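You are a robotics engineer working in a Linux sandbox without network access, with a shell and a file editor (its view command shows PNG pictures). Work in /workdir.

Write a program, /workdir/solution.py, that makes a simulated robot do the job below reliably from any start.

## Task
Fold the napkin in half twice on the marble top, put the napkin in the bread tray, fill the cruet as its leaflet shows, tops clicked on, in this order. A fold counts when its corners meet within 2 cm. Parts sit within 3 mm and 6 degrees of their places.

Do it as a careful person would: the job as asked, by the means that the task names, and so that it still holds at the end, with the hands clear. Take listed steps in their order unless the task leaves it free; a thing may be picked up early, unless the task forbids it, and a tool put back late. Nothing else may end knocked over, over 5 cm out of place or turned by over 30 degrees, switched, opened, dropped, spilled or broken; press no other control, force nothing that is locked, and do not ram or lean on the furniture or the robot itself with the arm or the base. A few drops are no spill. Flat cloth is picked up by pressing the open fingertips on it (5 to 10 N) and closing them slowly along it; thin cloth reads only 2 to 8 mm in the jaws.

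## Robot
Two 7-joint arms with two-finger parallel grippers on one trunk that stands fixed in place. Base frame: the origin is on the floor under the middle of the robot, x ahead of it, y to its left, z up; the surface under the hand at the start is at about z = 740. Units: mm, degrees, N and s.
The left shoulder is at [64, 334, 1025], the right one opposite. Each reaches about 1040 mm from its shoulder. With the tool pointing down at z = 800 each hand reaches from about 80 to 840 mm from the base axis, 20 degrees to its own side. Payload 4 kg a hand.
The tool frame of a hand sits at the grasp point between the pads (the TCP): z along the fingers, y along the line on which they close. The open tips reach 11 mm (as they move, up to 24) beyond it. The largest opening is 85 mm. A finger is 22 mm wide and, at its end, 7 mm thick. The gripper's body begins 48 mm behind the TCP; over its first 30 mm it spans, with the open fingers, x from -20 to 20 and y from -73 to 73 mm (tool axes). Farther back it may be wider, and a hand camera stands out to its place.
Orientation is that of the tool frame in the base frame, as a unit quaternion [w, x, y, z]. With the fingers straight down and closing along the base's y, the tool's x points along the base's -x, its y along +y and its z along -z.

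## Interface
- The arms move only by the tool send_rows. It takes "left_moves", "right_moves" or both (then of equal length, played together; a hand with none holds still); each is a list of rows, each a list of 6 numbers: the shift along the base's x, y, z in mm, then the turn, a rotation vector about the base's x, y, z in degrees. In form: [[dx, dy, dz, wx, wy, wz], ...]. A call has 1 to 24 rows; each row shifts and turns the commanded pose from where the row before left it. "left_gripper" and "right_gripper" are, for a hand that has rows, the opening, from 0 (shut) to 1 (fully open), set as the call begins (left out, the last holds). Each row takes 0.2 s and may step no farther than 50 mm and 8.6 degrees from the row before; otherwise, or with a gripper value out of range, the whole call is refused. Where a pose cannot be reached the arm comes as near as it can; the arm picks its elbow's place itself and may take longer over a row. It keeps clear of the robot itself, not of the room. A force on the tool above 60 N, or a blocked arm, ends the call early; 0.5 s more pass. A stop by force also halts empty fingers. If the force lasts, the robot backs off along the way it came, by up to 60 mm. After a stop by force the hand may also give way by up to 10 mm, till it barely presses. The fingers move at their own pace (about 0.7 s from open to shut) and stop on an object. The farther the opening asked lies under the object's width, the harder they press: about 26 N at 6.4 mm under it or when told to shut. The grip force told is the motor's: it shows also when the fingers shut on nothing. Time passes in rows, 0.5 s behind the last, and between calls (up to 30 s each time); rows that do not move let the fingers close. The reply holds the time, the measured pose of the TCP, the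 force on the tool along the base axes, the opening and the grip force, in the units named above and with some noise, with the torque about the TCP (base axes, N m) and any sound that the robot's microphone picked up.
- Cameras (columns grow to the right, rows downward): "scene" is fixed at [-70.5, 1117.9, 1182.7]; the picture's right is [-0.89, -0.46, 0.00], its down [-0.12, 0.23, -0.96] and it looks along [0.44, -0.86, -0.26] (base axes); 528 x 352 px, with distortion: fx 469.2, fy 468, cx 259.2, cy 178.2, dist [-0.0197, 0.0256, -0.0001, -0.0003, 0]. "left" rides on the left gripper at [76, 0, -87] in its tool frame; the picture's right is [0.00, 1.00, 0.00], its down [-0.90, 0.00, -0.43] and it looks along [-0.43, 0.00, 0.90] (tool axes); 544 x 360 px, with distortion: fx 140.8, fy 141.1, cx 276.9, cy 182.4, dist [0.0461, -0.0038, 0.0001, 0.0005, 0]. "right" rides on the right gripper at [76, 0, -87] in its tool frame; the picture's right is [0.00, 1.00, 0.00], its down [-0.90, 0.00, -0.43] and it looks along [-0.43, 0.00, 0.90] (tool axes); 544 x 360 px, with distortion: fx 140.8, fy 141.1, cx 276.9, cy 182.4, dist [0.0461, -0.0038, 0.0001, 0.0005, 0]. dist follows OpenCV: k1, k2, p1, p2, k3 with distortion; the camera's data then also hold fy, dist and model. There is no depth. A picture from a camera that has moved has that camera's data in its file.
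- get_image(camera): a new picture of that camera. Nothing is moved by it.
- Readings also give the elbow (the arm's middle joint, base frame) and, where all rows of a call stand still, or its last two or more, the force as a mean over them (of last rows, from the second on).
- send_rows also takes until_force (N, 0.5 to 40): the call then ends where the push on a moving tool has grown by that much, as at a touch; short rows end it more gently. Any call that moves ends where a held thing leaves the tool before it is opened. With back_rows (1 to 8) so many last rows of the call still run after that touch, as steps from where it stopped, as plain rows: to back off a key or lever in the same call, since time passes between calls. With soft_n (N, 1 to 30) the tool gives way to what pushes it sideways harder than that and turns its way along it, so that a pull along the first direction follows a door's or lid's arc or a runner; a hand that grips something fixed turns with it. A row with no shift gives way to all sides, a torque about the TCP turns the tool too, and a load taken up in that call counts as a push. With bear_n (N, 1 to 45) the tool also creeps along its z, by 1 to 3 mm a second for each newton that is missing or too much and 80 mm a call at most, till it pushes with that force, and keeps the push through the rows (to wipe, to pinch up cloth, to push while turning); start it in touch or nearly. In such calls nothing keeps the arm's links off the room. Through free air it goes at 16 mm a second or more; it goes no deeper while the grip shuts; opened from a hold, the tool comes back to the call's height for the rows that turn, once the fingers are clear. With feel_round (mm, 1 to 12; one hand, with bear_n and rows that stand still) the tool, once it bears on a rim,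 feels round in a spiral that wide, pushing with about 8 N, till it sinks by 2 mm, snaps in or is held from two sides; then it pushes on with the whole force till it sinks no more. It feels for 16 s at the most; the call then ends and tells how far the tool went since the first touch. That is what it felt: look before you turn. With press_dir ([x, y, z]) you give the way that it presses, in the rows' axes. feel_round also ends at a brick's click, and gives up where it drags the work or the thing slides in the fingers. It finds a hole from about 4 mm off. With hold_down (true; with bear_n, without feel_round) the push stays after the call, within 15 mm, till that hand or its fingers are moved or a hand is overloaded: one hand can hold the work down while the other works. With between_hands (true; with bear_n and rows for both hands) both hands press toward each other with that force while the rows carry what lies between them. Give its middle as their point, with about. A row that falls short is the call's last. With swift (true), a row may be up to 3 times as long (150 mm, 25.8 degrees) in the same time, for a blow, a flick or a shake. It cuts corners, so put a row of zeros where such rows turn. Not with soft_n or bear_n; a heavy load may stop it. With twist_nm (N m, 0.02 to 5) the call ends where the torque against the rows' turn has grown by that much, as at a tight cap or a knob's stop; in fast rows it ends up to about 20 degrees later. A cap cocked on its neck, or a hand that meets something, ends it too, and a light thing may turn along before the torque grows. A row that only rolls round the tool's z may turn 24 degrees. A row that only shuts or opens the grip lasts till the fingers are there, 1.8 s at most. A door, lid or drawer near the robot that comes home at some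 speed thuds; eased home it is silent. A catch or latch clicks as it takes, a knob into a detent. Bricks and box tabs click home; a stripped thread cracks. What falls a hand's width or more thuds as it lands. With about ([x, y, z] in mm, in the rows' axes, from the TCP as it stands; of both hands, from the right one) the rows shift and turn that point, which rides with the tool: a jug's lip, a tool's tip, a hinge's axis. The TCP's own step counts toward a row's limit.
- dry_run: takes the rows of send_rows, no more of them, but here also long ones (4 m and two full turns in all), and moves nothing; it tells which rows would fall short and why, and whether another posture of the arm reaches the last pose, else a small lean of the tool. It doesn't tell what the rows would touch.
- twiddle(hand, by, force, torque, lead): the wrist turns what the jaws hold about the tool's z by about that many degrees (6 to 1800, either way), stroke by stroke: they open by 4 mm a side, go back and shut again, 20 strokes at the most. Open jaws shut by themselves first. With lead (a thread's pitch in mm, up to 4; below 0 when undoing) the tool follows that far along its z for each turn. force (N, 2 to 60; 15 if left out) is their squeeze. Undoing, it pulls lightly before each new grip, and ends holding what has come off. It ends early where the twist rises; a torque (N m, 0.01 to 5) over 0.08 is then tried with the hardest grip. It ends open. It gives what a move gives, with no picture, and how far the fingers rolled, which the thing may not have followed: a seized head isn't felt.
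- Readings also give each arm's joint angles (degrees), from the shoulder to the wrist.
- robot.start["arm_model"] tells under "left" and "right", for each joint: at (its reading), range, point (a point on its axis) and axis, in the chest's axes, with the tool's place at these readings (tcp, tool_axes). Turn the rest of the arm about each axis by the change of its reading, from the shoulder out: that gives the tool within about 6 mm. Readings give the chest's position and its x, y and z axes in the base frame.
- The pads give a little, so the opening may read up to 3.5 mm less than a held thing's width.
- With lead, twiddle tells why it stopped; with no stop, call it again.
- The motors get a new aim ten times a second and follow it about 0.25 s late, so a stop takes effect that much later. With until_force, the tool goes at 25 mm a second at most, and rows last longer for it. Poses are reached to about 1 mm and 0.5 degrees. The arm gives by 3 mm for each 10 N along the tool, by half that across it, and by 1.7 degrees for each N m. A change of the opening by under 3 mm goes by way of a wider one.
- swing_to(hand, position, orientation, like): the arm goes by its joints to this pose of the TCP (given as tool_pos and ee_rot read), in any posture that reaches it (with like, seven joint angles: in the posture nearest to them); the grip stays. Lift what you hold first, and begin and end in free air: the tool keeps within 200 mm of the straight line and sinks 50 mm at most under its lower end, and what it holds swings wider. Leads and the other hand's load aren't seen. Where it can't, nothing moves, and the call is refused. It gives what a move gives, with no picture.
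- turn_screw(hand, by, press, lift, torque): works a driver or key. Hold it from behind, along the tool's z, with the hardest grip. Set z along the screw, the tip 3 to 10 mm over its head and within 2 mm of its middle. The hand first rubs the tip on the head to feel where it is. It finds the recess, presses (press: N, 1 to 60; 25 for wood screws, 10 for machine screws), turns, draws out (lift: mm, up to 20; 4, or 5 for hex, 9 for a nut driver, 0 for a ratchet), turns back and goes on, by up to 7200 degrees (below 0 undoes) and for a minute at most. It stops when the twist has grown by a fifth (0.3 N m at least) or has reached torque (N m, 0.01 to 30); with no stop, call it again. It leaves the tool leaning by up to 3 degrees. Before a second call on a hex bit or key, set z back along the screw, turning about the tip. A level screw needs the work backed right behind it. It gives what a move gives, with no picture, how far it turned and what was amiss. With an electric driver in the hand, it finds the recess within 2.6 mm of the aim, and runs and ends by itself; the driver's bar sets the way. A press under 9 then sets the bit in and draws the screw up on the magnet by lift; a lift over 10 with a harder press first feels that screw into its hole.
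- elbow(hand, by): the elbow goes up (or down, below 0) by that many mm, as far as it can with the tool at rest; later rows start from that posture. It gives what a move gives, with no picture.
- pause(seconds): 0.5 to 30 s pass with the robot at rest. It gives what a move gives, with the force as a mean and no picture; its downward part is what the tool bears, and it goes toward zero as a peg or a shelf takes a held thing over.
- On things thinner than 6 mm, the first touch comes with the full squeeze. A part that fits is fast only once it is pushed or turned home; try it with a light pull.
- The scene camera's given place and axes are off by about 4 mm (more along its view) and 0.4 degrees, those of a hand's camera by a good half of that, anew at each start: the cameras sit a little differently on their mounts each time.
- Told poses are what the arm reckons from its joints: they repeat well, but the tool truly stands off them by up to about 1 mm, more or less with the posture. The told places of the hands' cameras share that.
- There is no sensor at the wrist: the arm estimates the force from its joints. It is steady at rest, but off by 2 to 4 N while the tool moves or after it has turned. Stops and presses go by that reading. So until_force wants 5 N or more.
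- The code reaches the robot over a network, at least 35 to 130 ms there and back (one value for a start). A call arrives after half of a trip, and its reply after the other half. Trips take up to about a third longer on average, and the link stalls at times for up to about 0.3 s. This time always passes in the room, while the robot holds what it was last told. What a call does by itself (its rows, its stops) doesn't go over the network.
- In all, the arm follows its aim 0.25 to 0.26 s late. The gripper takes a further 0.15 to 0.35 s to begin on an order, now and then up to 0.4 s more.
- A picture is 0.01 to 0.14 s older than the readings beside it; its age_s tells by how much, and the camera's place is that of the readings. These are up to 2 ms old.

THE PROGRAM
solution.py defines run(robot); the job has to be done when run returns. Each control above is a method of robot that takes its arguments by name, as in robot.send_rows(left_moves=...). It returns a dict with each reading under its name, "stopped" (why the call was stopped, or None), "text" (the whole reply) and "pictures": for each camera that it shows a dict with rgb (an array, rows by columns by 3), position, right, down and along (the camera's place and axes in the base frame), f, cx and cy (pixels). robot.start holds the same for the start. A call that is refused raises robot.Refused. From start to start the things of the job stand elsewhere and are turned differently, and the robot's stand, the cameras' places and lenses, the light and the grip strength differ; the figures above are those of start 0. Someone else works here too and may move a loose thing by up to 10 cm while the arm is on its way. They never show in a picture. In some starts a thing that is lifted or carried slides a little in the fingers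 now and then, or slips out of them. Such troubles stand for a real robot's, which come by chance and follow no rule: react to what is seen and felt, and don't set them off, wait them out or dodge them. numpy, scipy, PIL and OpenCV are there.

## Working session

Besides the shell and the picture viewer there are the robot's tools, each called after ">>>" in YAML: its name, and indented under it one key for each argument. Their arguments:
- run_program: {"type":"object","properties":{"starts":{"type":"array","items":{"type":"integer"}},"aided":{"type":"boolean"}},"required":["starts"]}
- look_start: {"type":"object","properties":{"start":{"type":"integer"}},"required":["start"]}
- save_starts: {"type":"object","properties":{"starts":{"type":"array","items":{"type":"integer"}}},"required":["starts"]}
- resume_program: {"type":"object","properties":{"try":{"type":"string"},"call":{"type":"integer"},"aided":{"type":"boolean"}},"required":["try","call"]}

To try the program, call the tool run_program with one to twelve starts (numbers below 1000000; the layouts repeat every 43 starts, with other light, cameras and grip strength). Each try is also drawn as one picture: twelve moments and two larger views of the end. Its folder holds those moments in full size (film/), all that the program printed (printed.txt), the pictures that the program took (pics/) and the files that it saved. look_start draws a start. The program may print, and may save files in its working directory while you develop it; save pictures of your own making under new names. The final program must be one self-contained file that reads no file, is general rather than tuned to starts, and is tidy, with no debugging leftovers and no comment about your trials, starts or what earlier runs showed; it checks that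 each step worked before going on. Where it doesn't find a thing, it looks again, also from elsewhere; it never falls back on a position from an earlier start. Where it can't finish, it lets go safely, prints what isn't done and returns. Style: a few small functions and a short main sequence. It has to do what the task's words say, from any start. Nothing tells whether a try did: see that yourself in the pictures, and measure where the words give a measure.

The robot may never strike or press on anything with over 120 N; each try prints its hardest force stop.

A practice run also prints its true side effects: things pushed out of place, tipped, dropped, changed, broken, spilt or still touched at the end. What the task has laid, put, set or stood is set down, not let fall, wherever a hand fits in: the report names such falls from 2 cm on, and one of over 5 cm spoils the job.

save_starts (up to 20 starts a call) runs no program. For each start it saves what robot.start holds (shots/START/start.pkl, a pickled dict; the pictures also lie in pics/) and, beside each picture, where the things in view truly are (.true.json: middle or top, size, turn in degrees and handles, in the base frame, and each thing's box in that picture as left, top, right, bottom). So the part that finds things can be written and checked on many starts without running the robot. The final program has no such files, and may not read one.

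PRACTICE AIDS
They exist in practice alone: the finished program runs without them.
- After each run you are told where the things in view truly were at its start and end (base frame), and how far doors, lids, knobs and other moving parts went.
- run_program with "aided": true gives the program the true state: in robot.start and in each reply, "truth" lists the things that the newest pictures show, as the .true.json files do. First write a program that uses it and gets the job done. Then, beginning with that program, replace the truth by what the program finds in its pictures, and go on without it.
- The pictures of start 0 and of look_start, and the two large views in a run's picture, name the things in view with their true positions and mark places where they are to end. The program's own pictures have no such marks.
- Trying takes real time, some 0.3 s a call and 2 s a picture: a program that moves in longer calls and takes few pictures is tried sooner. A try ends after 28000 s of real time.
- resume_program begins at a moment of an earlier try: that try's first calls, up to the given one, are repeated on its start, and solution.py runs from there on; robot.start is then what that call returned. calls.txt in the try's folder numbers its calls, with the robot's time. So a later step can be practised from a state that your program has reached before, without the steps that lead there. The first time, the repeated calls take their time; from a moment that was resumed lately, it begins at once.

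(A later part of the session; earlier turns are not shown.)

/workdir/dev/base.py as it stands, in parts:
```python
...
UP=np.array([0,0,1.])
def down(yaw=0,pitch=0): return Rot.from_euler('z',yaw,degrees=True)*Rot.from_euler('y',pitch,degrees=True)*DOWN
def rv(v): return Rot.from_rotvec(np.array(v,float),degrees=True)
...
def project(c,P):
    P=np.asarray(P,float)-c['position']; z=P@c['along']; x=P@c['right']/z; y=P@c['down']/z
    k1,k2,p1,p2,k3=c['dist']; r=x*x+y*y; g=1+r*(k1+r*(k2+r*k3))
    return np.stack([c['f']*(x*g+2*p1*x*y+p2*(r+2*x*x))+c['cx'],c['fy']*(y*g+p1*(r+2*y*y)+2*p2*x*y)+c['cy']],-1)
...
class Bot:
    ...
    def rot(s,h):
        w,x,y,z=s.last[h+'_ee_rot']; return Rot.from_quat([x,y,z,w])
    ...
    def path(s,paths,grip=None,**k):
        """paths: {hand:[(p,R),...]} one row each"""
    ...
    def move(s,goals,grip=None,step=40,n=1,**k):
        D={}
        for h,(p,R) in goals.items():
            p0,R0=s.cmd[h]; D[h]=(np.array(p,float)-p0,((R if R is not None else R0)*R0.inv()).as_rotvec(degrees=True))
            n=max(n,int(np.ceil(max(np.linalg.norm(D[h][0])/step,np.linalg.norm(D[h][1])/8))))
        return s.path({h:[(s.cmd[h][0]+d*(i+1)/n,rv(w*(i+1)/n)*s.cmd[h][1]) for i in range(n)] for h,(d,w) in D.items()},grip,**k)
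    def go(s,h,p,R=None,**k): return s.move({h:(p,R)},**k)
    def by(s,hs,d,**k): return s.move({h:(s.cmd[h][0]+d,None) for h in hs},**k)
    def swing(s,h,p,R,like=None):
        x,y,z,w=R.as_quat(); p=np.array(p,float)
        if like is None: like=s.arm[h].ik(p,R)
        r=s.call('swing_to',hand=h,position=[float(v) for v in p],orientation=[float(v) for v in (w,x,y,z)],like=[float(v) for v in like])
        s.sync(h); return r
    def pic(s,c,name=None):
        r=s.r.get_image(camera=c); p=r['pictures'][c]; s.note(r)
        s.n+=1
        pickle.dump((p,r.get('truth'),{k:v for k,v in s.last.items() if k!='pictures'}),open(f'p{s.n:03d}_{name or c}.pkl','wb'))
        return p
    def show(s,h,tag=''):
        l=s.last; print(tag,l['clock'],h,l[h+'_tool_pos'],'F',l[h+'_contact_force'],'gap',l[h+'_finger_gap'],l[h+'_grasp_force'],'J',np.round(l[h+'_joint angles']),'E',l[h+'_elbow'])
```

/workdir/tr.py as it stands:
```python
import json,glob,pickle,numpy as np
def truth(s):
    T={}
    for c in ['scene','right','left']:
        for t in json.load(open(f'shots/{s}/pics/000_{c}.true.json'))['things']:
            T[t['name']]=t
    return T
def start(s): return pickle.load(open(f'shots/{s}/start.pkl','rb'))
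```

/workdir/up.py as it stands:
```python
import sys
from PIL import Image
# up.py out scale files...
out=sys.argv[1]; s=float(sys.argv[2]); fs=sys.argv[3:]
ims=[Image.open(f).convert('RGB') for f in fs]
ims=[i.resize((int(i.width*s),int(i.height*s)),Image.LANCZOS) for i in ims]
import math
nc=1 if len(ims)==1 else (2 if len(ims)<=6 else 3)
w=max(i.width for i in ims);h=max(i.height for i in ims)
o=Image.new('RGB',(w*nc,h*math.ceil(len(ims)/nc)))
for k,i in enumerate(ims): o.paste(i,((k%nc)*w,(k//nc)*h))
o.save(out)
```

```bash
cd /workdir; cat > dev/e2.py <<'E'
def run(robot):
    b=Bot(robot)
    b.swing('left',[450,250,1020],down(90)); b.show('left')
    b.swing('right',[450,-280,1020],down(-90)); b.show('right')
    b.pic('left'); b.pic('right')
    # hand shape: the left camera looks at the right hand
    b.go('right',[480,-130,950],down(-90)); b.show('right')
    b.swing('left',[480,60,1060],rv([-75,0,0])*down(90)); b.show('left')
    b.pic('left'); b.pic('scene')
    b.go('right',[480,-130,950],down(-180)); b.show('right'); b.pic('left')
    b.go('right',[480,-130,950],down(-180),grip=0.5,n=4); b.show('right'); b.pic('left')
    b.go('right',[480,-130,950],down(-90)); b.show('right'); b.pic('left')
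    b.go('right',[480,-130,950],down(-90),grip=0,n=4); b.show('right'); b.pic('left')
    b.swing('left',[450,250,1020],down(90))
    # wall
    b.go('right',[600,-430,950],rv([-60,0,0])*down(-90)); b.show('right')
    b.by(['right'],[0,-80,0],step=5,until_force=5); b.show('right'); print(b.rot('right').as_matrix()*10)
    b.by(['right'],[0,60,0])
    b.go('right',[500,-300,950],down(-90),grip=1); b.show('right'); b.pic('right')
    b.go('right',[644,-218,850],down(-90)); b.show('right'); b.pic('right')
    b.go('right',[644,-278,800],down(-90)); b.show('right'); b.pic('right')
    b.go('right',[644,-218,950],down(-90))
    b.go('right',[800,-150,1000],down(-15,-45)); b.show('right'); b.pic('right')
E
cat dev/base.py dev/e2.py > solution.py; python3 -c "
from tr import *
for k,v in truth(4).items(): print(k,v)"
```

```text
napkin {'name': 'napkin', 'centre': [571.0, 44.0, 741.0], 'corners': [[408.0, 170.0, 741.0], [437.0, -112.0, 741.0], [734.0, -90.0, 741.0], [703.0, 206.0, 741.0]], 'top_z': 757.0, 'own_corners': [[408.0, 170.0, 741.0], [437.0, -112.0, 741.0], [734.0, -90.0, 741.0], [703.0, 206.0, 741.0]], 'lies_open': 1.0, 'box': [171, 83, 316, 219]}
marble top {'name': 'marble top', 'top': [643.0, -15.0, 740.0], 'size': [920.0, 675.0], 'yaw': -90.0}
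tray {'name': 'tray', 'top': [591.0, 344.0, 745.0], 'size': [190.0, 190.0], 'yaw': -78.0}
cruet stand {'name': 'cruet stand', 'centre': [644.0, -218.0, 751.0], 'size': [132.0, 132.0, 22.0], 'yaw': -98.0, 'tilt': 0, 'foot_top_z': [740.0, 762.0], 'box': [109, 163, 186, 221]}
oil bottle {'name': 'oil bottle', 'centre': [688.0, -409.0, 791.0], 'size': [40.0, 40.0, 102.0], 'yaw': -66.0, 'tilt': 0, 'foot_top_z': [740.0, 842.0], 'box': [13, 200, 94, 239]}
salt shaker {'name': 'salt shaker', 'centre': [442.0, -238.0, 775.0], 'size': [40.0, 40.0, 70.0], 'yaw': 155.0, 'tilt': 0, 'foot_top_z': [740.0, 810.0], 'box': [37, 79, 117, 112]}
chilli pot {'name': 'chilli pot', 'centre': [503.0, -306.0, 767.0], 'size': [40.0, 40.0, 54.0], 'yaw': -88.0, 'tilt': 0, 'foot_top_z': [740.0, 794.0], 'box': [36, 121, 98, 146]}
cheese pot {'name': 'cheese pot', 'centre': [520.0, -192.0, 767.0], 'size': [40.0, 40.0, 54.0], 'yaw': 4.0, 'tilt': 0, 'foot_top_z': [740.0, 794.0], 'box': [112, 132, 157, 156]}
bottle cap {'name': 'bottle cap', 'centre': [530.0, -428.0, 748.0], 'size': [24.0, 24.0, 17.0], 'yaw': -21.0, 'tilt': 0, 'foot_top_z': [740.0, 757.0], 'box': [10, 137, 39, 151]}
shaker top {'name': 'shaker top', 'centre': [364.0, -60.0, 749.0], 'size': [41.0, 41.0, 18.0], 'yaw': -80.0, 'tilt': 0, 'foot_top_z': [740.0, 758.0], 'box': [169, 30, 201, 66]}
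chilli pot lid {'name': 'chilli pot lid', 'centre': [423.0, -424.0, 747.0], 'size': [41.0, 41.0, 14.0], 'yaw': -40.0, 'tilt': 0, 'foot_top_z': [740.0, 754.0], 'box': [-16, 70, 4, 97]}
cheese pot lid {'name': 'cheese pot lid', 'centre': [613.0, -369.0, 747.0], 'size': [41.0, 41.0, 14.0], 'yaw': 175.0, 'tilt': 0, 'foot_top_z': [740.0, 754.0], 'box': [68, 172, 95, 189]}
bread tray {'name': 'bread tray', 'centre': [591.0, 344.0, 757.0], 'size': [200.0, 200.0, 35.0], 'yaw': -78.0, 'tilt': 0, 'foot_top_z': [740.0, 775.0], 'box': [335, 121, 454, 221]}
```

>>> run_program:
  starts: [4]
  aided: true

```text
start 4: the program ran to its end; ended at 55 s after 29 calls; force stops 0; side effects: none; picture: runs/005_start4/film.png
truly, at the start (base frame, mm): napkin middle [571.0, 44.0, 741.0], its own corners [[408.0, 170.0, 741.0], [437.0, -112.0, 741.0], [734.0, -90.0, 741.0], [703.0, 206.0, 741.0]], 100% lying open; marble top top [643.0, -15.0, 740.0], turned -90.0 degrees; tray top [591.0, 344.0, 745.0], turned -78.0 degrees; cruet stand middle [644.0, -218.0, 751.0], turned -98.0 degrees; oil bottle middle [688.0, -409.0, 791.0], turned -66.0 degrees; salt shaker middle [442.0, -238.0, 775.0], turned 155.0 degrees; chilli pot middle [503.0, -306.0, 767.0], turned -88.0 degrees; cheese pot middle [520.0, -192.0, 767.0], turned 4.0 degrees; bottle cap middle [530.0, -428.0, 748.0], turned -21.0 degrees; shaker top middle [364.0, -60.0, 749.0], turned -80.0 degrees; chilli pot lid middle [423.0, -424.0, 747.0], turned -40.0 degrees; cheese pot lid middle [613.0, -369.0, 747.0], turned 175.0 degrees; bread tray middle [591.0, 344.0, 757.0], turned -78.0 degrees
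truly, at the end (base frame, mm): napkin middle [571.0, 44.0, 741.0], its own corners [[408.0, 170.0, 741.0], [437.0, -112.0, 741.0], [734.0, -90.0, 741.0], [703.0, 206.0, 741.0]], 100% lying open; marble top top [643.0, -15.0, 740.0], turned -90.0 degrees; tray top [591.0, 344.0, 745.0], turned -78.0 degrees; cruet stand middle [644.0, -218.0, 751.0], turned -98.0 degrees; oil bottle middle [688.0, -409.0, 791.0], turned -66.0 degrees; salt shaker middle [442.0, -238.0, 775.0], turned 155.0 degrees; chilli pot middle [503.0, -306.0, 767.0], turned -88.0 degrees; cheese pot middle [520.0, -192.0, 767.0], turned 4.0 degrees; shaker top middle [364.0, -60.0, 749.0], turned -80.0 degrees; chilli pot lid middle [423.0, -424.0, 747.0], turned -40.0 degrees; cheese pot lid middle [613.0, -369.0, 747.0], turned 175.0 degrees; cruet leaflet middle [851.0, -196.0, 873.0], turned -87.0 degrees; bread tray middle [591.0, 344.0, 757.0], turned -78.0 degrees; label middle [588.0, 548.0, 816.0], turned -90.0 degrees; label feeder middle [641.0, 548.0, 777.0], turned -90.0 degrees
 4.0 left [449.5, 250.3, 1019.9] F [-0.6, -1.8, 7.7] gap 85.3 0.1 J [10. 14. -2. 96.  1. 71. 78.] E [160.1, 317.0, 1433.0]
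 8.7 right [449.9, -279.9, 1020.3] F [0.7, -2.4, -1.6] gap 85.3 0.0 J [ 6. 13. -1. 96.  0. 71. 82.] E [157.1, -325.1, 1434.1]
 10.7 right [480.0, -130.0, 949.5] F [1.5, -3.3, -1.3] gap 85.3 0.1 J [22. 26. -6. 91.  3. 63. 62.] E [236.1, -266.1, 1401.9]
 19.1 left [480.0, 60.3, 1060.6] F [1.1, 2.4, 6.9] gap 85.3 0.0 J [ -5.  32.  -1. 109. 103. -80. -40.] E [279.2, 355.0, 1383.0]
 22.2 right [479.5, -129.6, 949.6] F [0.4, -4.6, -1.2] gap 85.3 0.1 J [ 36.  26.  16.  92.  -8.  63. -19.] E [215.0, -223.0, 1401.2]
 24.5 right [479.8, -129.6, 949.9] F [0.8, -4.6, -1.5] gap 42.4 0.1 J [ 36.  26.  16.  92.  -8.  63. -18.] E [215.0, -223.0, 1401.2]
 27.6 right [480.1, -129.6, 949.7] F [0.6, -1.6, -1.6] gap 42.4 0.0 J [22. 26. -5. 91.  2. 62. 63.] E [233.9, -265.0, 1402.8]
 29.7 right [480.3, -129.6, 949.9] F [0.5, -1.5, -1.6] gap 0.0 26.6 J [22. 26. -5. 91.  2. 62. 63.] E [233.9, -265.0, 1402.8]
 40.8 right [599.8, -429.6, 949.7] F [1.6, -0.2, 0.3] gap 0.0 26.5 J [27. 50. 18. 79. 45. 76. 56.] E [349.9, -188.0, 1293.6]
STOP stopped in row 11 (right hand): the force on the tool changed by as much as was asked; the commanded pose now lies on the row's line, as far along as the tool got
   TXT stopped in row 11 (right hand): the force on the tool changed by as much as was asked; the commanded pose now lies on the row's line, as far along as the tool got
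 43.6 right [599.4, -473.4, 949.4] F [-1.2, 1.0, 0.2] gap 0.0 26.8 J [24. 49. 20. 82. 47. 71. 56.] E [354.0, -208.1, 1299.9]
[[ 0.  10.  -0. ]
 [ 5.  -0.  -8.6]
 [-8.6  0.  -5. ]]
 47.0 right [500.6, -299.9, 950.4] F [-1.1, -2.4, -1.2] gap 84.8 0.0 J [ 1. 23. -4. 96.  2. 61. 84.] E [226.0, -332.9, 1410.9]
 48.7 right [645.3, -217.8, 850.0] F [-0.7, -2.0, -0.2] gap 84.8 0.1 J [10. 49. -2. 68.  2. 63. 78.] E [373.0, -282.1, 1302.0]
 49.8 right [644.6, -277.8, 800.1] F [-0.2, -1.0, -1.4] gap 84.8 0.1 J [ 3. 51. -3. 73.  3. 55. 83.] E [388.1, -316.2, 1287.8]
 54.4 right [800.5, -149.9, 999.7] F [-3.2, 0.4, 0.0] gap 84.8 0.0 J [ 24.  43.   0.  68.  43.  40. 114.] E [325.0, -218.1, 1332.0]
```

```bash
cd /workdir; R=runs/005_start4; ls $R/pics/*.png; python3 up.py v/a.png 1.5 $(ls $R/pics/*_left.png | tail -5) $R/pics/*9_scene.png $R/pics/*0_scene.png 2>/dev/null || python3 up.py v/a.png 1.5 $(ls $R/pics/*_left.png | tail -5) $(ls $R/pics/*_scene.png | tail -1);  python3 up.py v/b.png 1.5 $(ls $R/pics/*_left.png | head -2 | tail -1) $(ls $R/pics/*_right.png | tail -5)
```

```text
runs/005_start4/pics/000_left.png
runs/005_start4/pics/000_right.png
runs/005_start4/pics/000_scene.png
runs/005_start4/pics/004_left.png
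runs/005_start4/pics/005_right.png
runs/005_start4/pics/009_left.png
runs/005_start4/pics/010_scene.png
runs/005_start4/pics/012_left.png
runs/005_start4/pics/015_left.png
runs/005_start4/pics/017_left.png
runs/005_start4/pics/020_left.png
runs/005_start4/pics/028_right.png
runs/005_start4/pics/031_right.png
runs/005_start4/pics/033_right.png
runs/005_start4/pics/037_right.png
```

View /workdir/v/a.png

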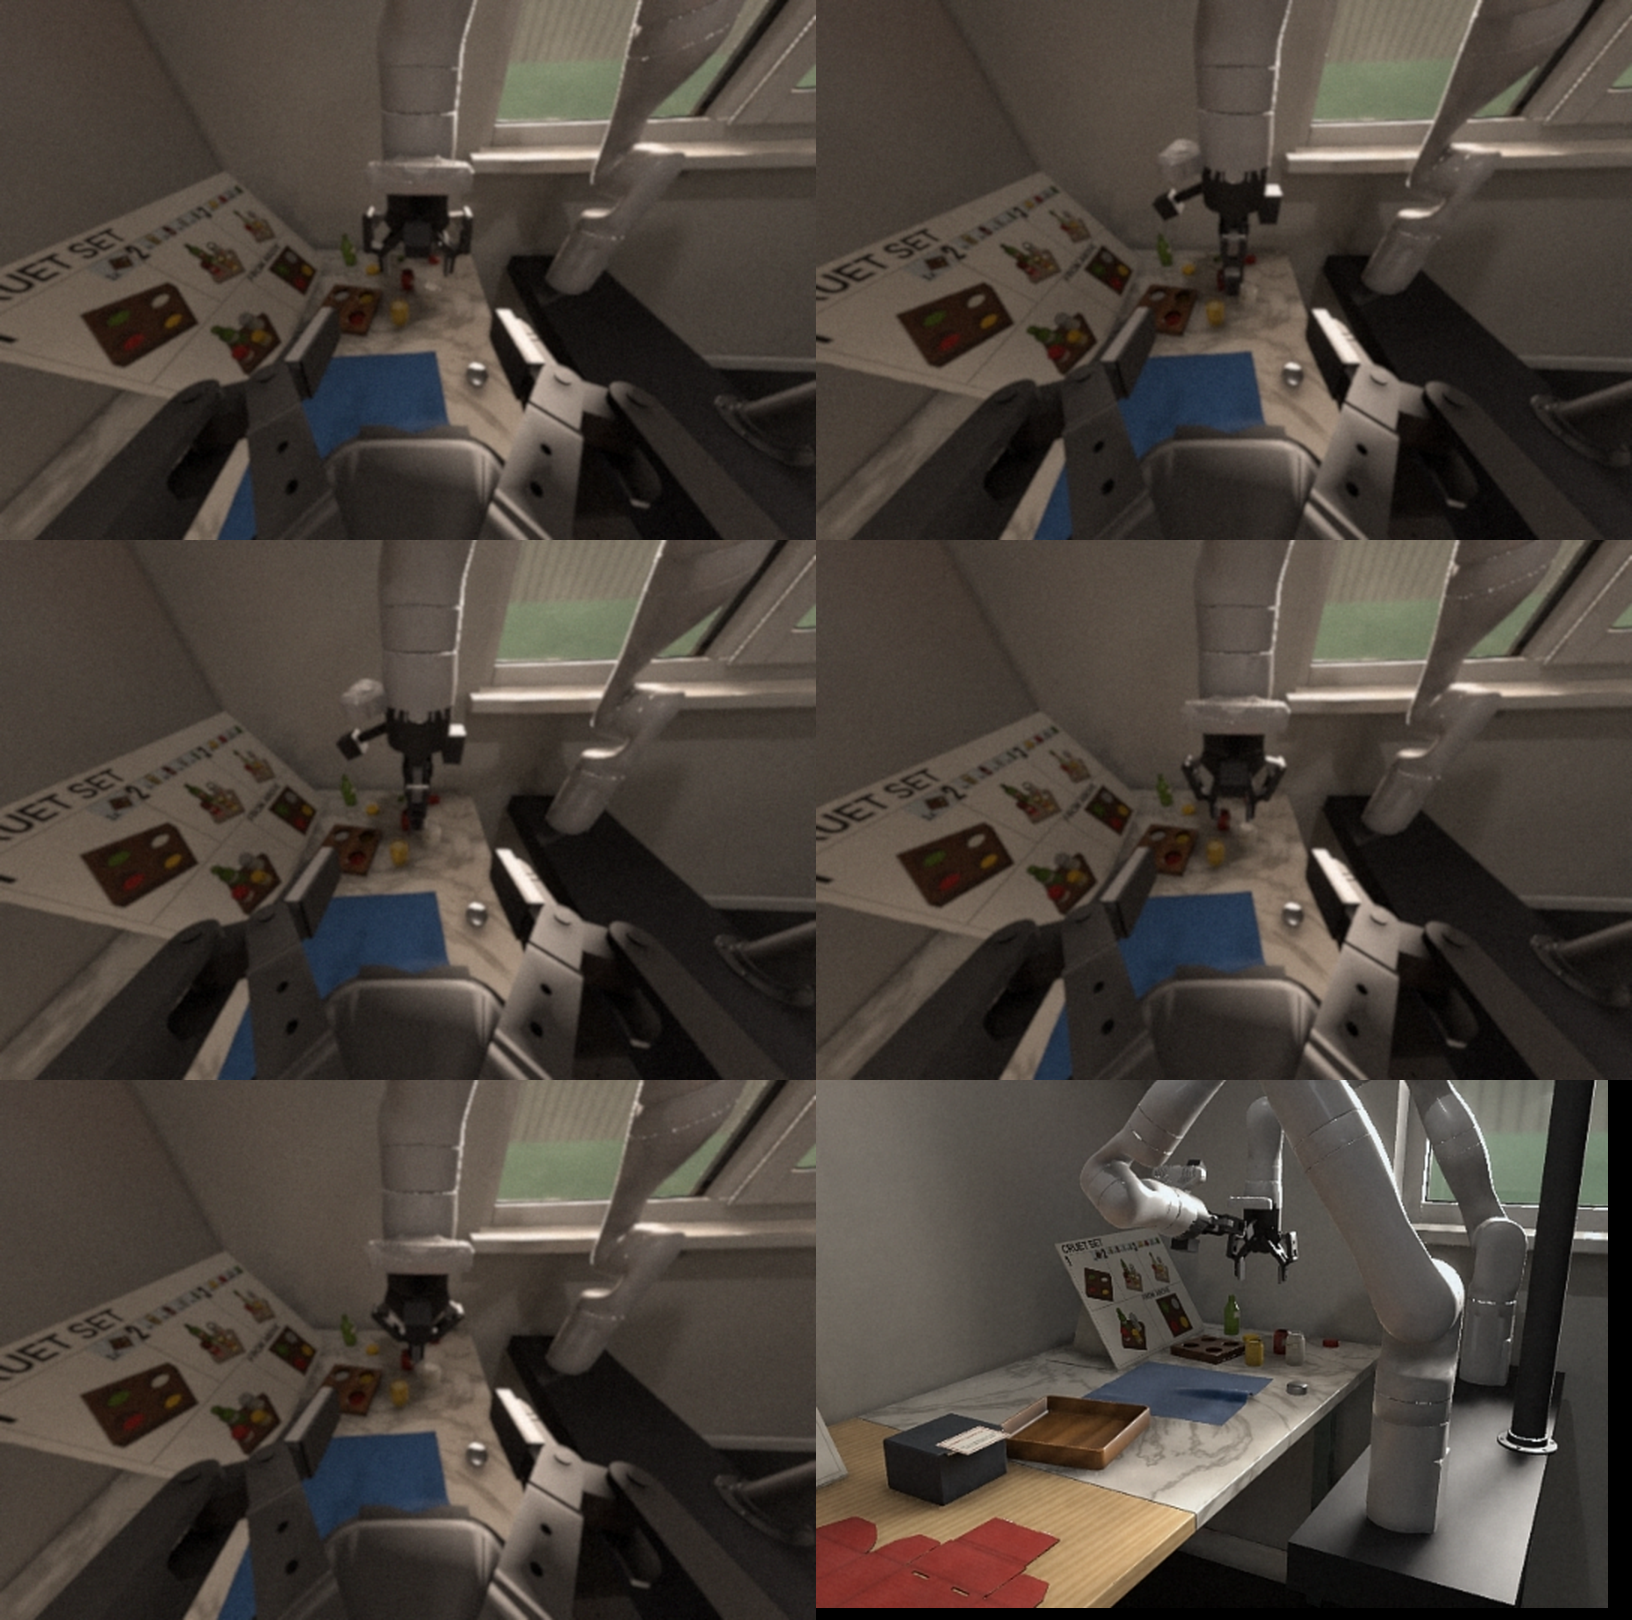

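View /workdir/v/b.png

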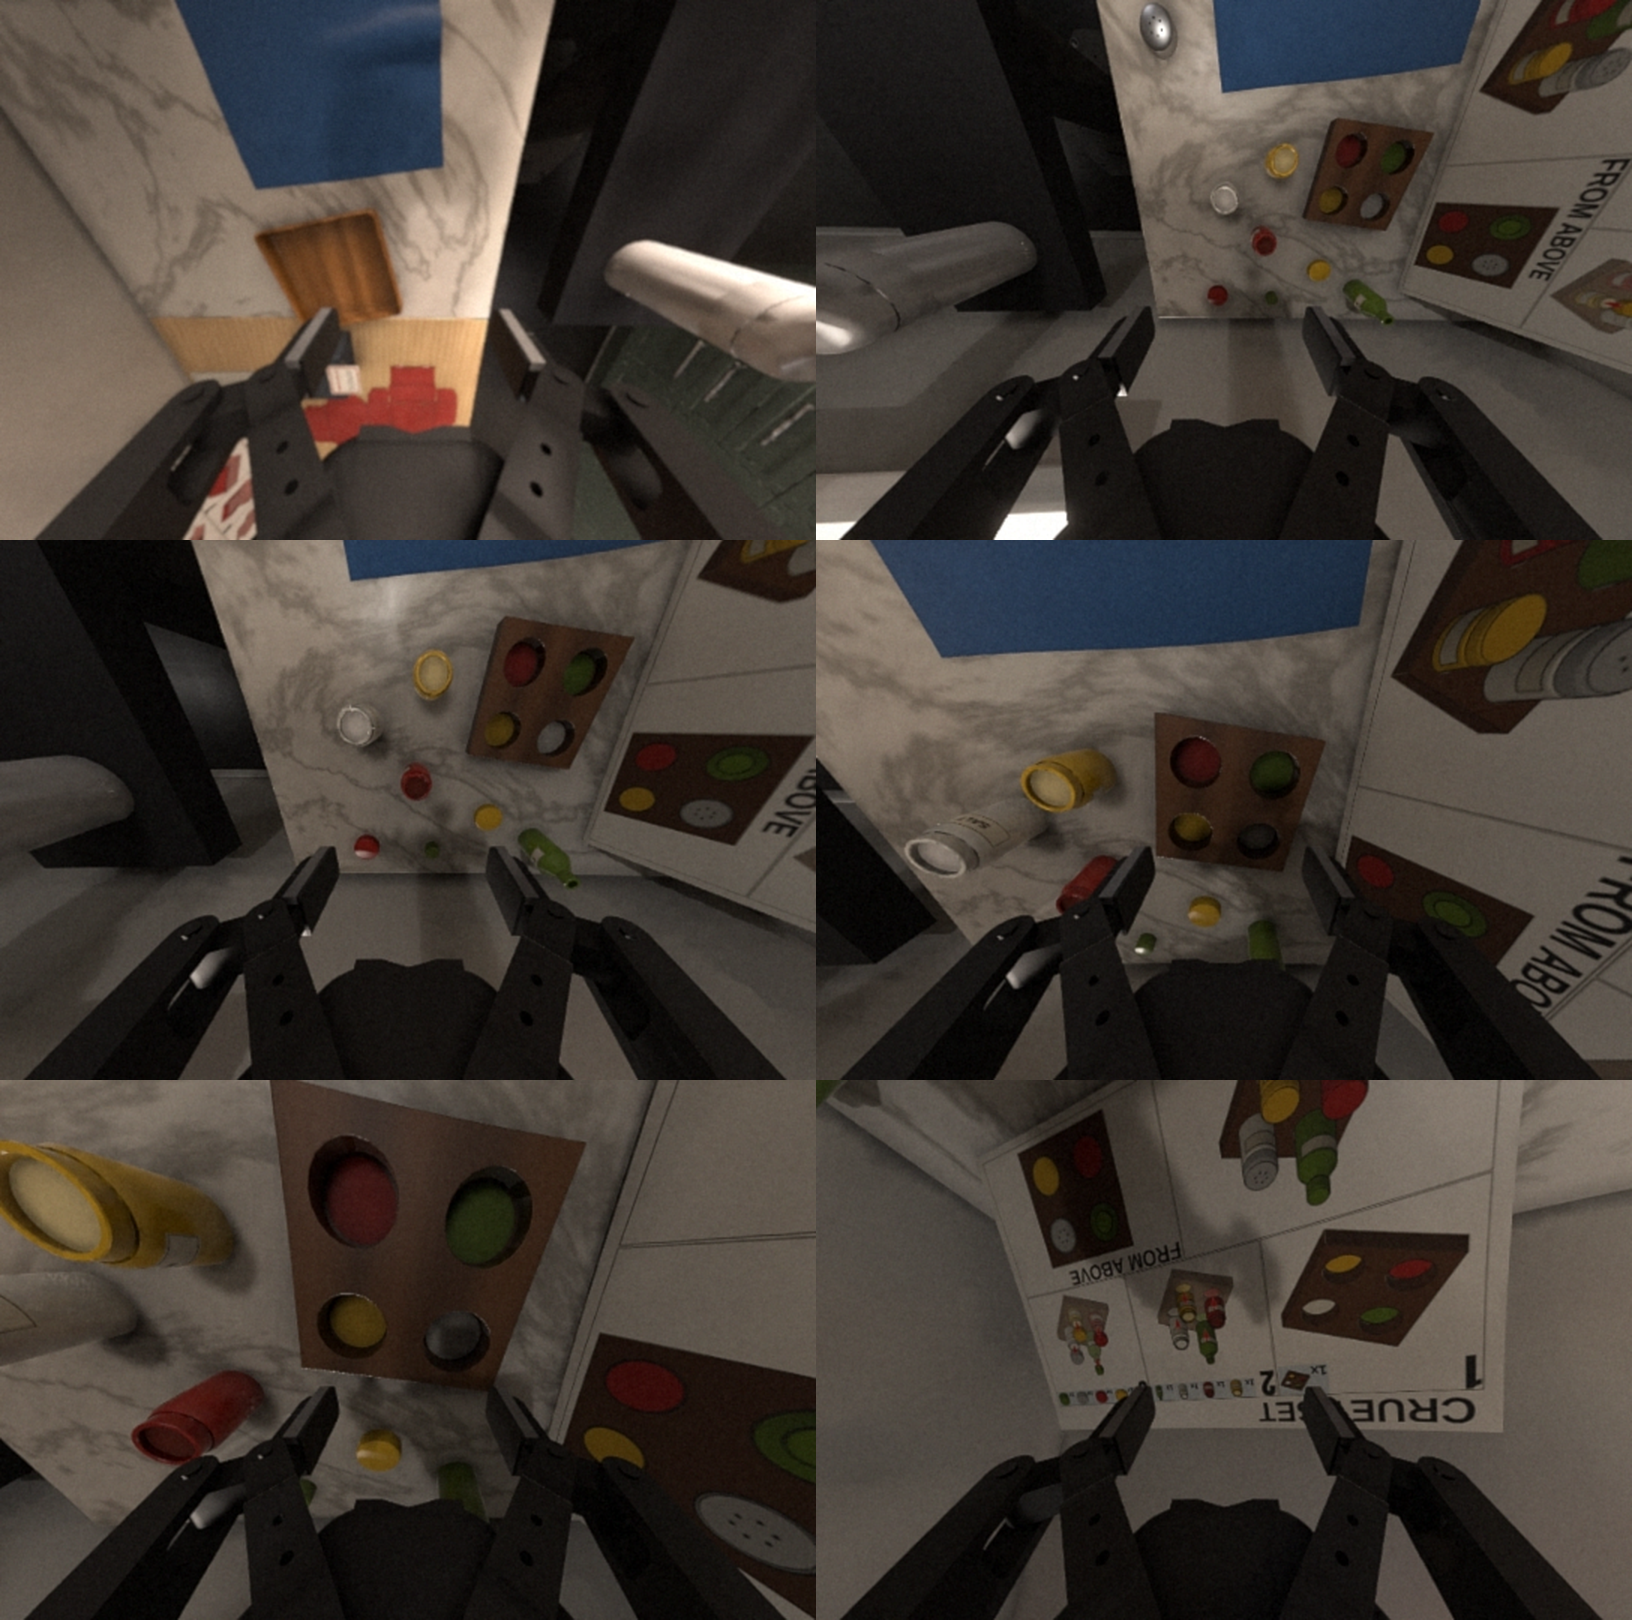

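```bash
cd /workdir; cat > rect.py <<'E'
import sys; sys.path.insert(0,'dev')
from base import *
def planeview(c,o,u,v,ur,vr,s=3,grid=20):
    U,V=np.meshgrid(np.arange(ur[0],ur[1],1/s),np.arange(vr[1],vr[0],-1/s))
    P=np.array(o,float)+U[...,None]*np.array(u,float)+V[...,None]*np.array(v,float)
    uv=project(c,P).astype(np.float32)
    im=cv2.remap(c['rgb'][...,::-1].copy(),uv[...,0],uv[...,1],cv2.INTER_CUBIC)
    im=np.clip(255*(im/np.percentile(im,99))**0.7,0,255).astype(np.uint8)
    if grid:
        for a in range(int(np.ceil(ur[0]/grid))*grid,int(ur[1]),grid):
            x=int((a-ur[0])*s); im[::3,x]=(0,255,255); cv2.putText(im,str(a),(x+2,12),0,.35,(0,255,0))
        for a in range(int(np.ceil(vr[0]/grid))*grid,int(vr[1]),grid):
            y=min(int((vr[1]-a)*s),im.shape[0]-1); im[y,::3]=(0,255,255); cv2.putText(im,str(a),(2,y-2),0,.35,(0,255,0))
    return im
def load(f): return pickle.load(open(f,'rb'))
E
ls runs/005_start4/*.pkl; python3 -c "
from rect import *
R='runs/005_start4/'
ims=[]
for f in ['p005_left','p003_left','p007_left']:
    c,_,l=load(R+f+'.pkl')
    ims.append(planeview(c,l['right_tool_pos'],[1,0,0],[0,0,1],(-100,120),(-40,300),s=2.4))
cv2.imwrite('v/a.png',np.hstack(ims))
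from tr import *
ims=[]
d=start(0); ims.append(planeview(d['pictures']['scene'],[0,-550,0],[1,0,0],[0,0,1],(0,700),(700,1300),s=1,grid=50))
c,_,l=load(R+'p005_left.pkl'); ims.append(planeview(c,[0,-500,0],[1,0,0],[0,0,1],(0,700),(700,1300),s=1,grid=50))
cv2.imwrite('v/b.png',np.hstack(ims))
"
```

```text
runs/005_start4/p001_left.pkl
runs/005_start4/p002_right.pkl
runs/005_start4/p003_left.pkl
runs/005_start4/p004_scene.pkl
runs/005_start4/p005_left.pkl
runs/005_start4/p006_left.pkl
runs/005_start4/p007_left.pkl
runs/005_start4/p008_left.pkl
runs/005_start4/p009_right.pkl
runs/005_start4/p010_right.pkl
runs/005_start4/p011_right.pkl
runs/005_start4/p012_right.pkl
```

View /workdir/v/a.png

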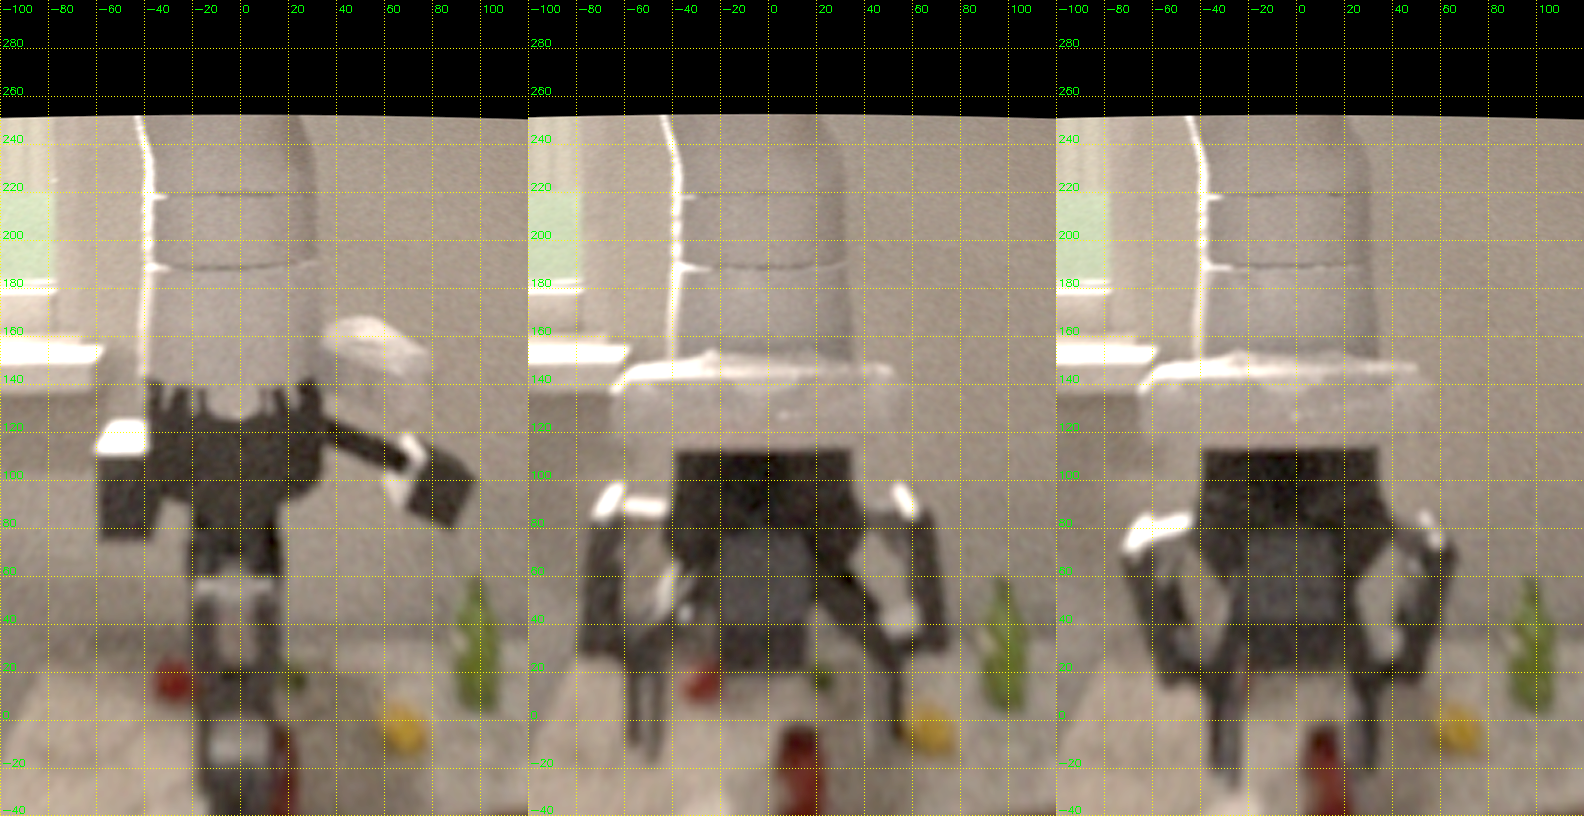

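View /workdir/v/b.png

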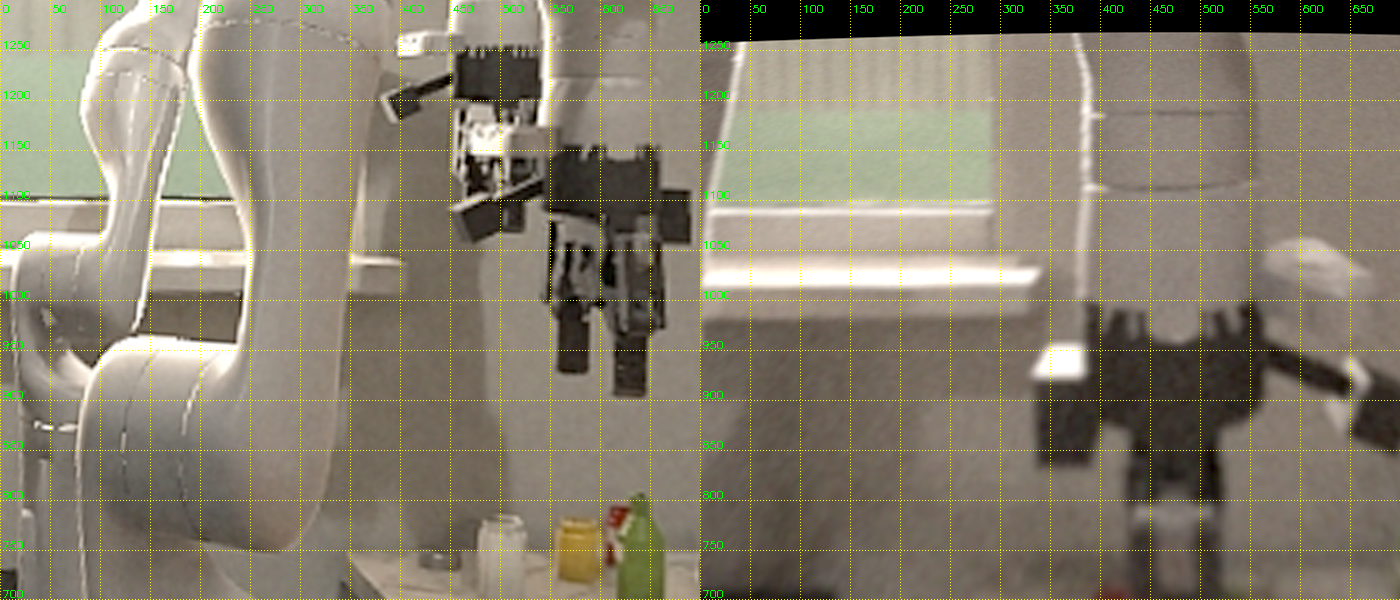

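```bash
cd /workdir; cat > dev/cl.py <<'E'
LR=('left','right')
def unit(v): return v/np.linalg.norm(v)
def corners(b): return np.array(b.T['napkin']['own_corners'])
def nap(b,tag=''):
    n=b.T['napkin']; print(tag,'NAP',n['own_corners'],n['top_z'],n['lies_open'],{k:v for k,v in n.items() if k not in('name','own_corners','top_z','lies_open','corners','box','centre')})
def tipz(gap): return 24-13*(gap/85)**2
def pinch(b,P,R,gap=40,force=7,steps=1):
    hs=list(P)
    b.move({h:(np.r_[P[h][:2],800],R[h]) for h in hs},grip=gap/85)
    b.move({h:(np.r_[P[h][:2],740+tipz(gap)+5],R[h]) for h in hs},n=3)
    for h in hs: b.show(h,'above')
    b.by(hs,[0,0,0],n=6,bear_n=force)
    for h in hs: b.show(h,'bear')
    for g in np.linspace(gap,0,steps+1)[1:]:
        b.by(hs,[0,0,0],n=3,bear_n=force,grip=g/85)
        for h in hs: b.show(h,'shut')
E
cat > dev/e3.py <<'E'
def run(robot):
    b=Bot(robot); t=time.time()
    b.swing('right',[450,-150,950],down(-90))
    b.swing('left',[450,200,950],down(-90+180))
    c=corners(b); nap(b)
    u=unit(c[3]-c[0]+c[2]-c[1]); u[2]=0; v=np.cross(UP,u); a=np.degrees(np.arctan2(u[1],u[0]))
    P={'left':c[0]+25*u-20*v,'right':c[1]+25*u+20*v}
    R={'left':down(a+90),'right':down(a-90)}
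    pinch(b,P,R,steps=4); nap(b,'pinched'); print(P,time.time()-t)
    b.pic('left'); b.pic('scene'); nap(b,'pinched')
    b.by(LR,[0,0,30]); b.pic('left'); b.pic('right'); nap(b,'lifted')
    for h in LR: b.show(h)
    A={h:b.cmd[h][0] for h in LR}
    B={'left':c[3]-20*v-10*u,'right':c[2]+20*v-10*u}
    path={h:[] for h in LR}
    for k in range(1,17):
        s=(1-np.cos(np.pi*k/16))/2
        for h in LR:
            p=A[h]+(B[h]-A[h])*s; p[2]=A[h][2]+(775-A[h][2])*s+80*np.sin(np.pi*k/16); path[h].append((p,R[h]))
    b.path({h:path[h][:8] for h in LR}); b.pic('scene'); b.pic('left'); nap(b,'mid')
    b.path({h:path[h][8:] for h in LR}); b.pic('scene'); b.pic('left'); nap(b,'end')
    for h in LR: b.show(h)
    b.by(LR,[0,0,0],n=3,grip=.4); nap(b,'open'); b.pic('left')
    b.by(LR,[0,0,80],n=6); b.pic('left'); b.pic('scene'); nap(b,'up'); print(time.time()-t)
E
cat dev/base.py dev/cl.py dev/e3.py > solution.py; cat > last.sh <<'E'
#!/bin/bash
# last.sh scale : montage of the pictures of the newest run
R=$(ls -d runs/* | tail -1); echo $R; python3 up.py v/a.png ${1:-1} $(ls $R/pics/*.png | tail -n +4 | tail -n ${2:-12})
E
chmod +x last.sh
```

```text
(no output)
```

>>> run_program:
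  starts: [4]
  aided: true

```text
start 4: the program ran to its end; ended at 35 s after 25 calls; force stops 0; side effects: none; picture: runs/006_start4/film.png
truly, at the start (base frame, mm): napkin middle [571.0, 44.0, 741.0], its own corners [[408.0, 170.0, 741.0], [437.0, -112.0, 741.0], [734.0, -90.0, 741.0], [703.0, 206.0, 741.0]], 100% lying open; marble top top [643.0, -15.0, 740.0], turned -90.0 degrees; tray top [591.0, 344.0, 745.0], turned -78.0 degrees; cruet stand middle [644.0, -218.0, 751.0], turned -98.0 degrees; oil bottle middle [688.0, -409.0, 791.0], turned -66.0 degrees; salt shaker middle [442.0, -238.0, 775.0], turned 155.0 degrees; chilli pot middle [503.0, -306.0, 767.0], turned -88.0 degrees; cheese pot middle [520.0, -192.0, 767.0], turned 4.0 degrees; bottle cap middle [530.0, -428.0, 748.0], turned -21.0 degrees; shaker top middle [364.0, -60.0, 749.0], turned -80.0 degrees; chilli pot lid middle [423.0, -424.0, 747.0], turned -40.0 degrees; cheese pot lid middle [613.0, -369.0, 747.0], turned 175.0 degrees; bread tray middle [591.0, 344.0, 757.0], turned -78.0 degrees
truly, at the end (base frame, mm): napkin middle [633.0, 28.0, 745.0], its own corners [[495.0, 61.0, 741.0], [708.0, -94.0, 743.0], [712.0, -110.0, 741.0], [698.0, 189.0, 741.0]], 52% lying open; marble top top [643.0, -15.0, 740.0], turned -90.0 degrees; tray top [591.0, 344.0, 745.0], turned -78.0 degrees; cruet stand middle [644.0, -218.0, 751.0], turned -98.0 degrees; oil bottle middle [688.0, -409.0, 791.0], turned -66.0 degrees; salt shaker middle [442.0, -238.0, 775.0], turned 155.0 degrees; chilli pot middle [503.0, -306.0, 767.0], turned -88.0 degrees; cheese pot middle [520.0, -192.0, 767.0], turned 4.0 degrees; bottle cap middle [530.0, -428.0, 748.0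], turned -21.0 degrees; shaker top middle [364.0, -60.0, 749.0], turned -80.0 degrees; chilli pot lid middle [423.0, -424.0, 747.0], turned -40.0 degrees; cheese pot lid middle [613.0, -369.0, 747.0], turned 175.0 degrees; cruet leaflet middle [851.0, -196.0, 873.0], turned -87.0 degrees; bread tray middle [591.0, 344.0, 757.0], turned -78.0 degrees; label feeder middle [641.0, 548.0, 777.0], turned -90.0 degrees; label middle [588.0, 548.0, 816.0], turned -90.0 degrees
3.6, 152.8, 770.7] F [0.0, -0.9, 8.2] gap 29.5 0.1 J [ 24.  38.  -1. 113.   1.  29.  59.] E [300.1, 226.9, 1354.9]
shut 15.7 right [460.5, -88.7, 764.8] F [-0.4, -2.5, 7.2] gap 28.8 2.0 J [ 29.  43.  -3. 102.   4.  35.  61.] E [314.9, -197.0, 1331.9]
shut 17.3 left [434.5, 153.0, 772.0] F [-0.7, -0.3, 8.5] gap 19.6 0.1 J [ 24.  38.  -1. 113.   1.  29.  59.] E [299.0, 228.0, 1356.1]
shut 17.3 right [460.4, -88.6, 765.3] F [-0.8, -0.9, 7.0] gap 19.2 1.4 J [ 28.  43.  -4. 102.   4.  34.  61.] E [314.9, -198.2, 1332.2]
shut 18.9 left [434.7, 152.2, 774.2] F [0.1, 0.0, 9.4] gap 9.2 0.1 J [ 24.  38.  -1. 112.   1.  30.  59.] E [297.9, 228.0, 1357.0]
shut 18.9 right [461.7, -89.0, 765.2] F [0.3, -1.6, 7.9] gap 8.4 0.5 J [ 28.  43.  -4. 102.   4.  35.  61.] E [315.8, -198.1, 1332.0]
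shut 24.9 left [433.7, 152.4, 786.5] F [0.3, -0.5, 8.3] gap 0.0 25.4 J [ 24.  36.  -1. 112.   1.  31.  59.] E [289.1, 232.0, 1363.9]
shut 24.9 right [462.1, -88.9, 765.0] F [1.4, -1.3, 5.9] gap 2.0 16.7 J [ 28.  43.  -4. 102.   4.  34.  61.] E [314.9, -198.1, 1331.8]
pinched NAP [[409.0, 179.0, 741.0], [450.0, -109.0, 741.0], [717.0, -102.0, 741.0], [703.0, 197.0, 741.0]] 754.0 0.98 {}
{'left': array([434.8, 152.5, 741. ]), 'right': array([459.9, -89.7, 741. ])} 47.414082527160645
pinched NAP [[409.0, 179.0, 741.0], [450.0, -109.0, 741.0], [717.0, -102.0, 741.0], [703.0, 197.0, 741.0]] 754.0 0.98 {}
lifted NAP [[407.0, 179.0, 741.0], [456.0, -110.0, 753.0], [711.0, -107.0, 741.0], [703.0, 191.0, 741.0]] 780.0 0.97 {}
 25.9 left [433.9, 153.0, 816.1] F [-0.3, 0.6, 9.2] gap 0.0 26.0 J [ 24.  33.  -1. 111.   1.  36.  58.] E [268.9, 242.1, 1379.1]
 25.9 right [459.7, -89.8, 790.8] F [-0.1, -2.0, -1.6] gap 2.0 16.5 J [ 28.  40.  -4. 102.   4.  38.  61.] E [301.9, -206.9, 1346.1]
mid NAP [[436.0, 88.0, 741.0], [586.0, -102.0, 823.0], [709.0, -109.0, 741.0], [699.0, 190.0, 741.0]] 849.0 0.68 {}
end NAP [[495.0, 61.0, 741.0], [707.0, -94.0, 744.0], [710.0, -110.0, 741.0], [698.0, 189.0, 741.0]] 765.0 0.52 {}
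 30.8 left [695.1, 185.0, 774.1] F [0.1, 0.1, 8.9] gap 0.0 25.3 J [13. 62. -0. 54.  0. 64. 71.] E [423.0, 253.1, 1222.9]
 30.8 right [719.9, -72.4, 770.0] F [0.0, -2.0, -1.4] gap 2.0 17.0 J [20. 74. -4. 28.  4. 78. 73.] E [440.0, -195.0, 1144.2]
open NAP [[495.0, 61.0, 741.0], [708.0, -94.0, 743.0], [712.0, -110.0, 741.0], [698.0, 189.0, 741.0]] 765.0 0.52 {}
up NAP [[495.0, 61.0, 741.0], [708.0, -94.0, 743.0], [712.0, -110.0, 741.0], [698.0, 189.0, 741.0]] 765.0 0.52 {}
84.26380848884583
```

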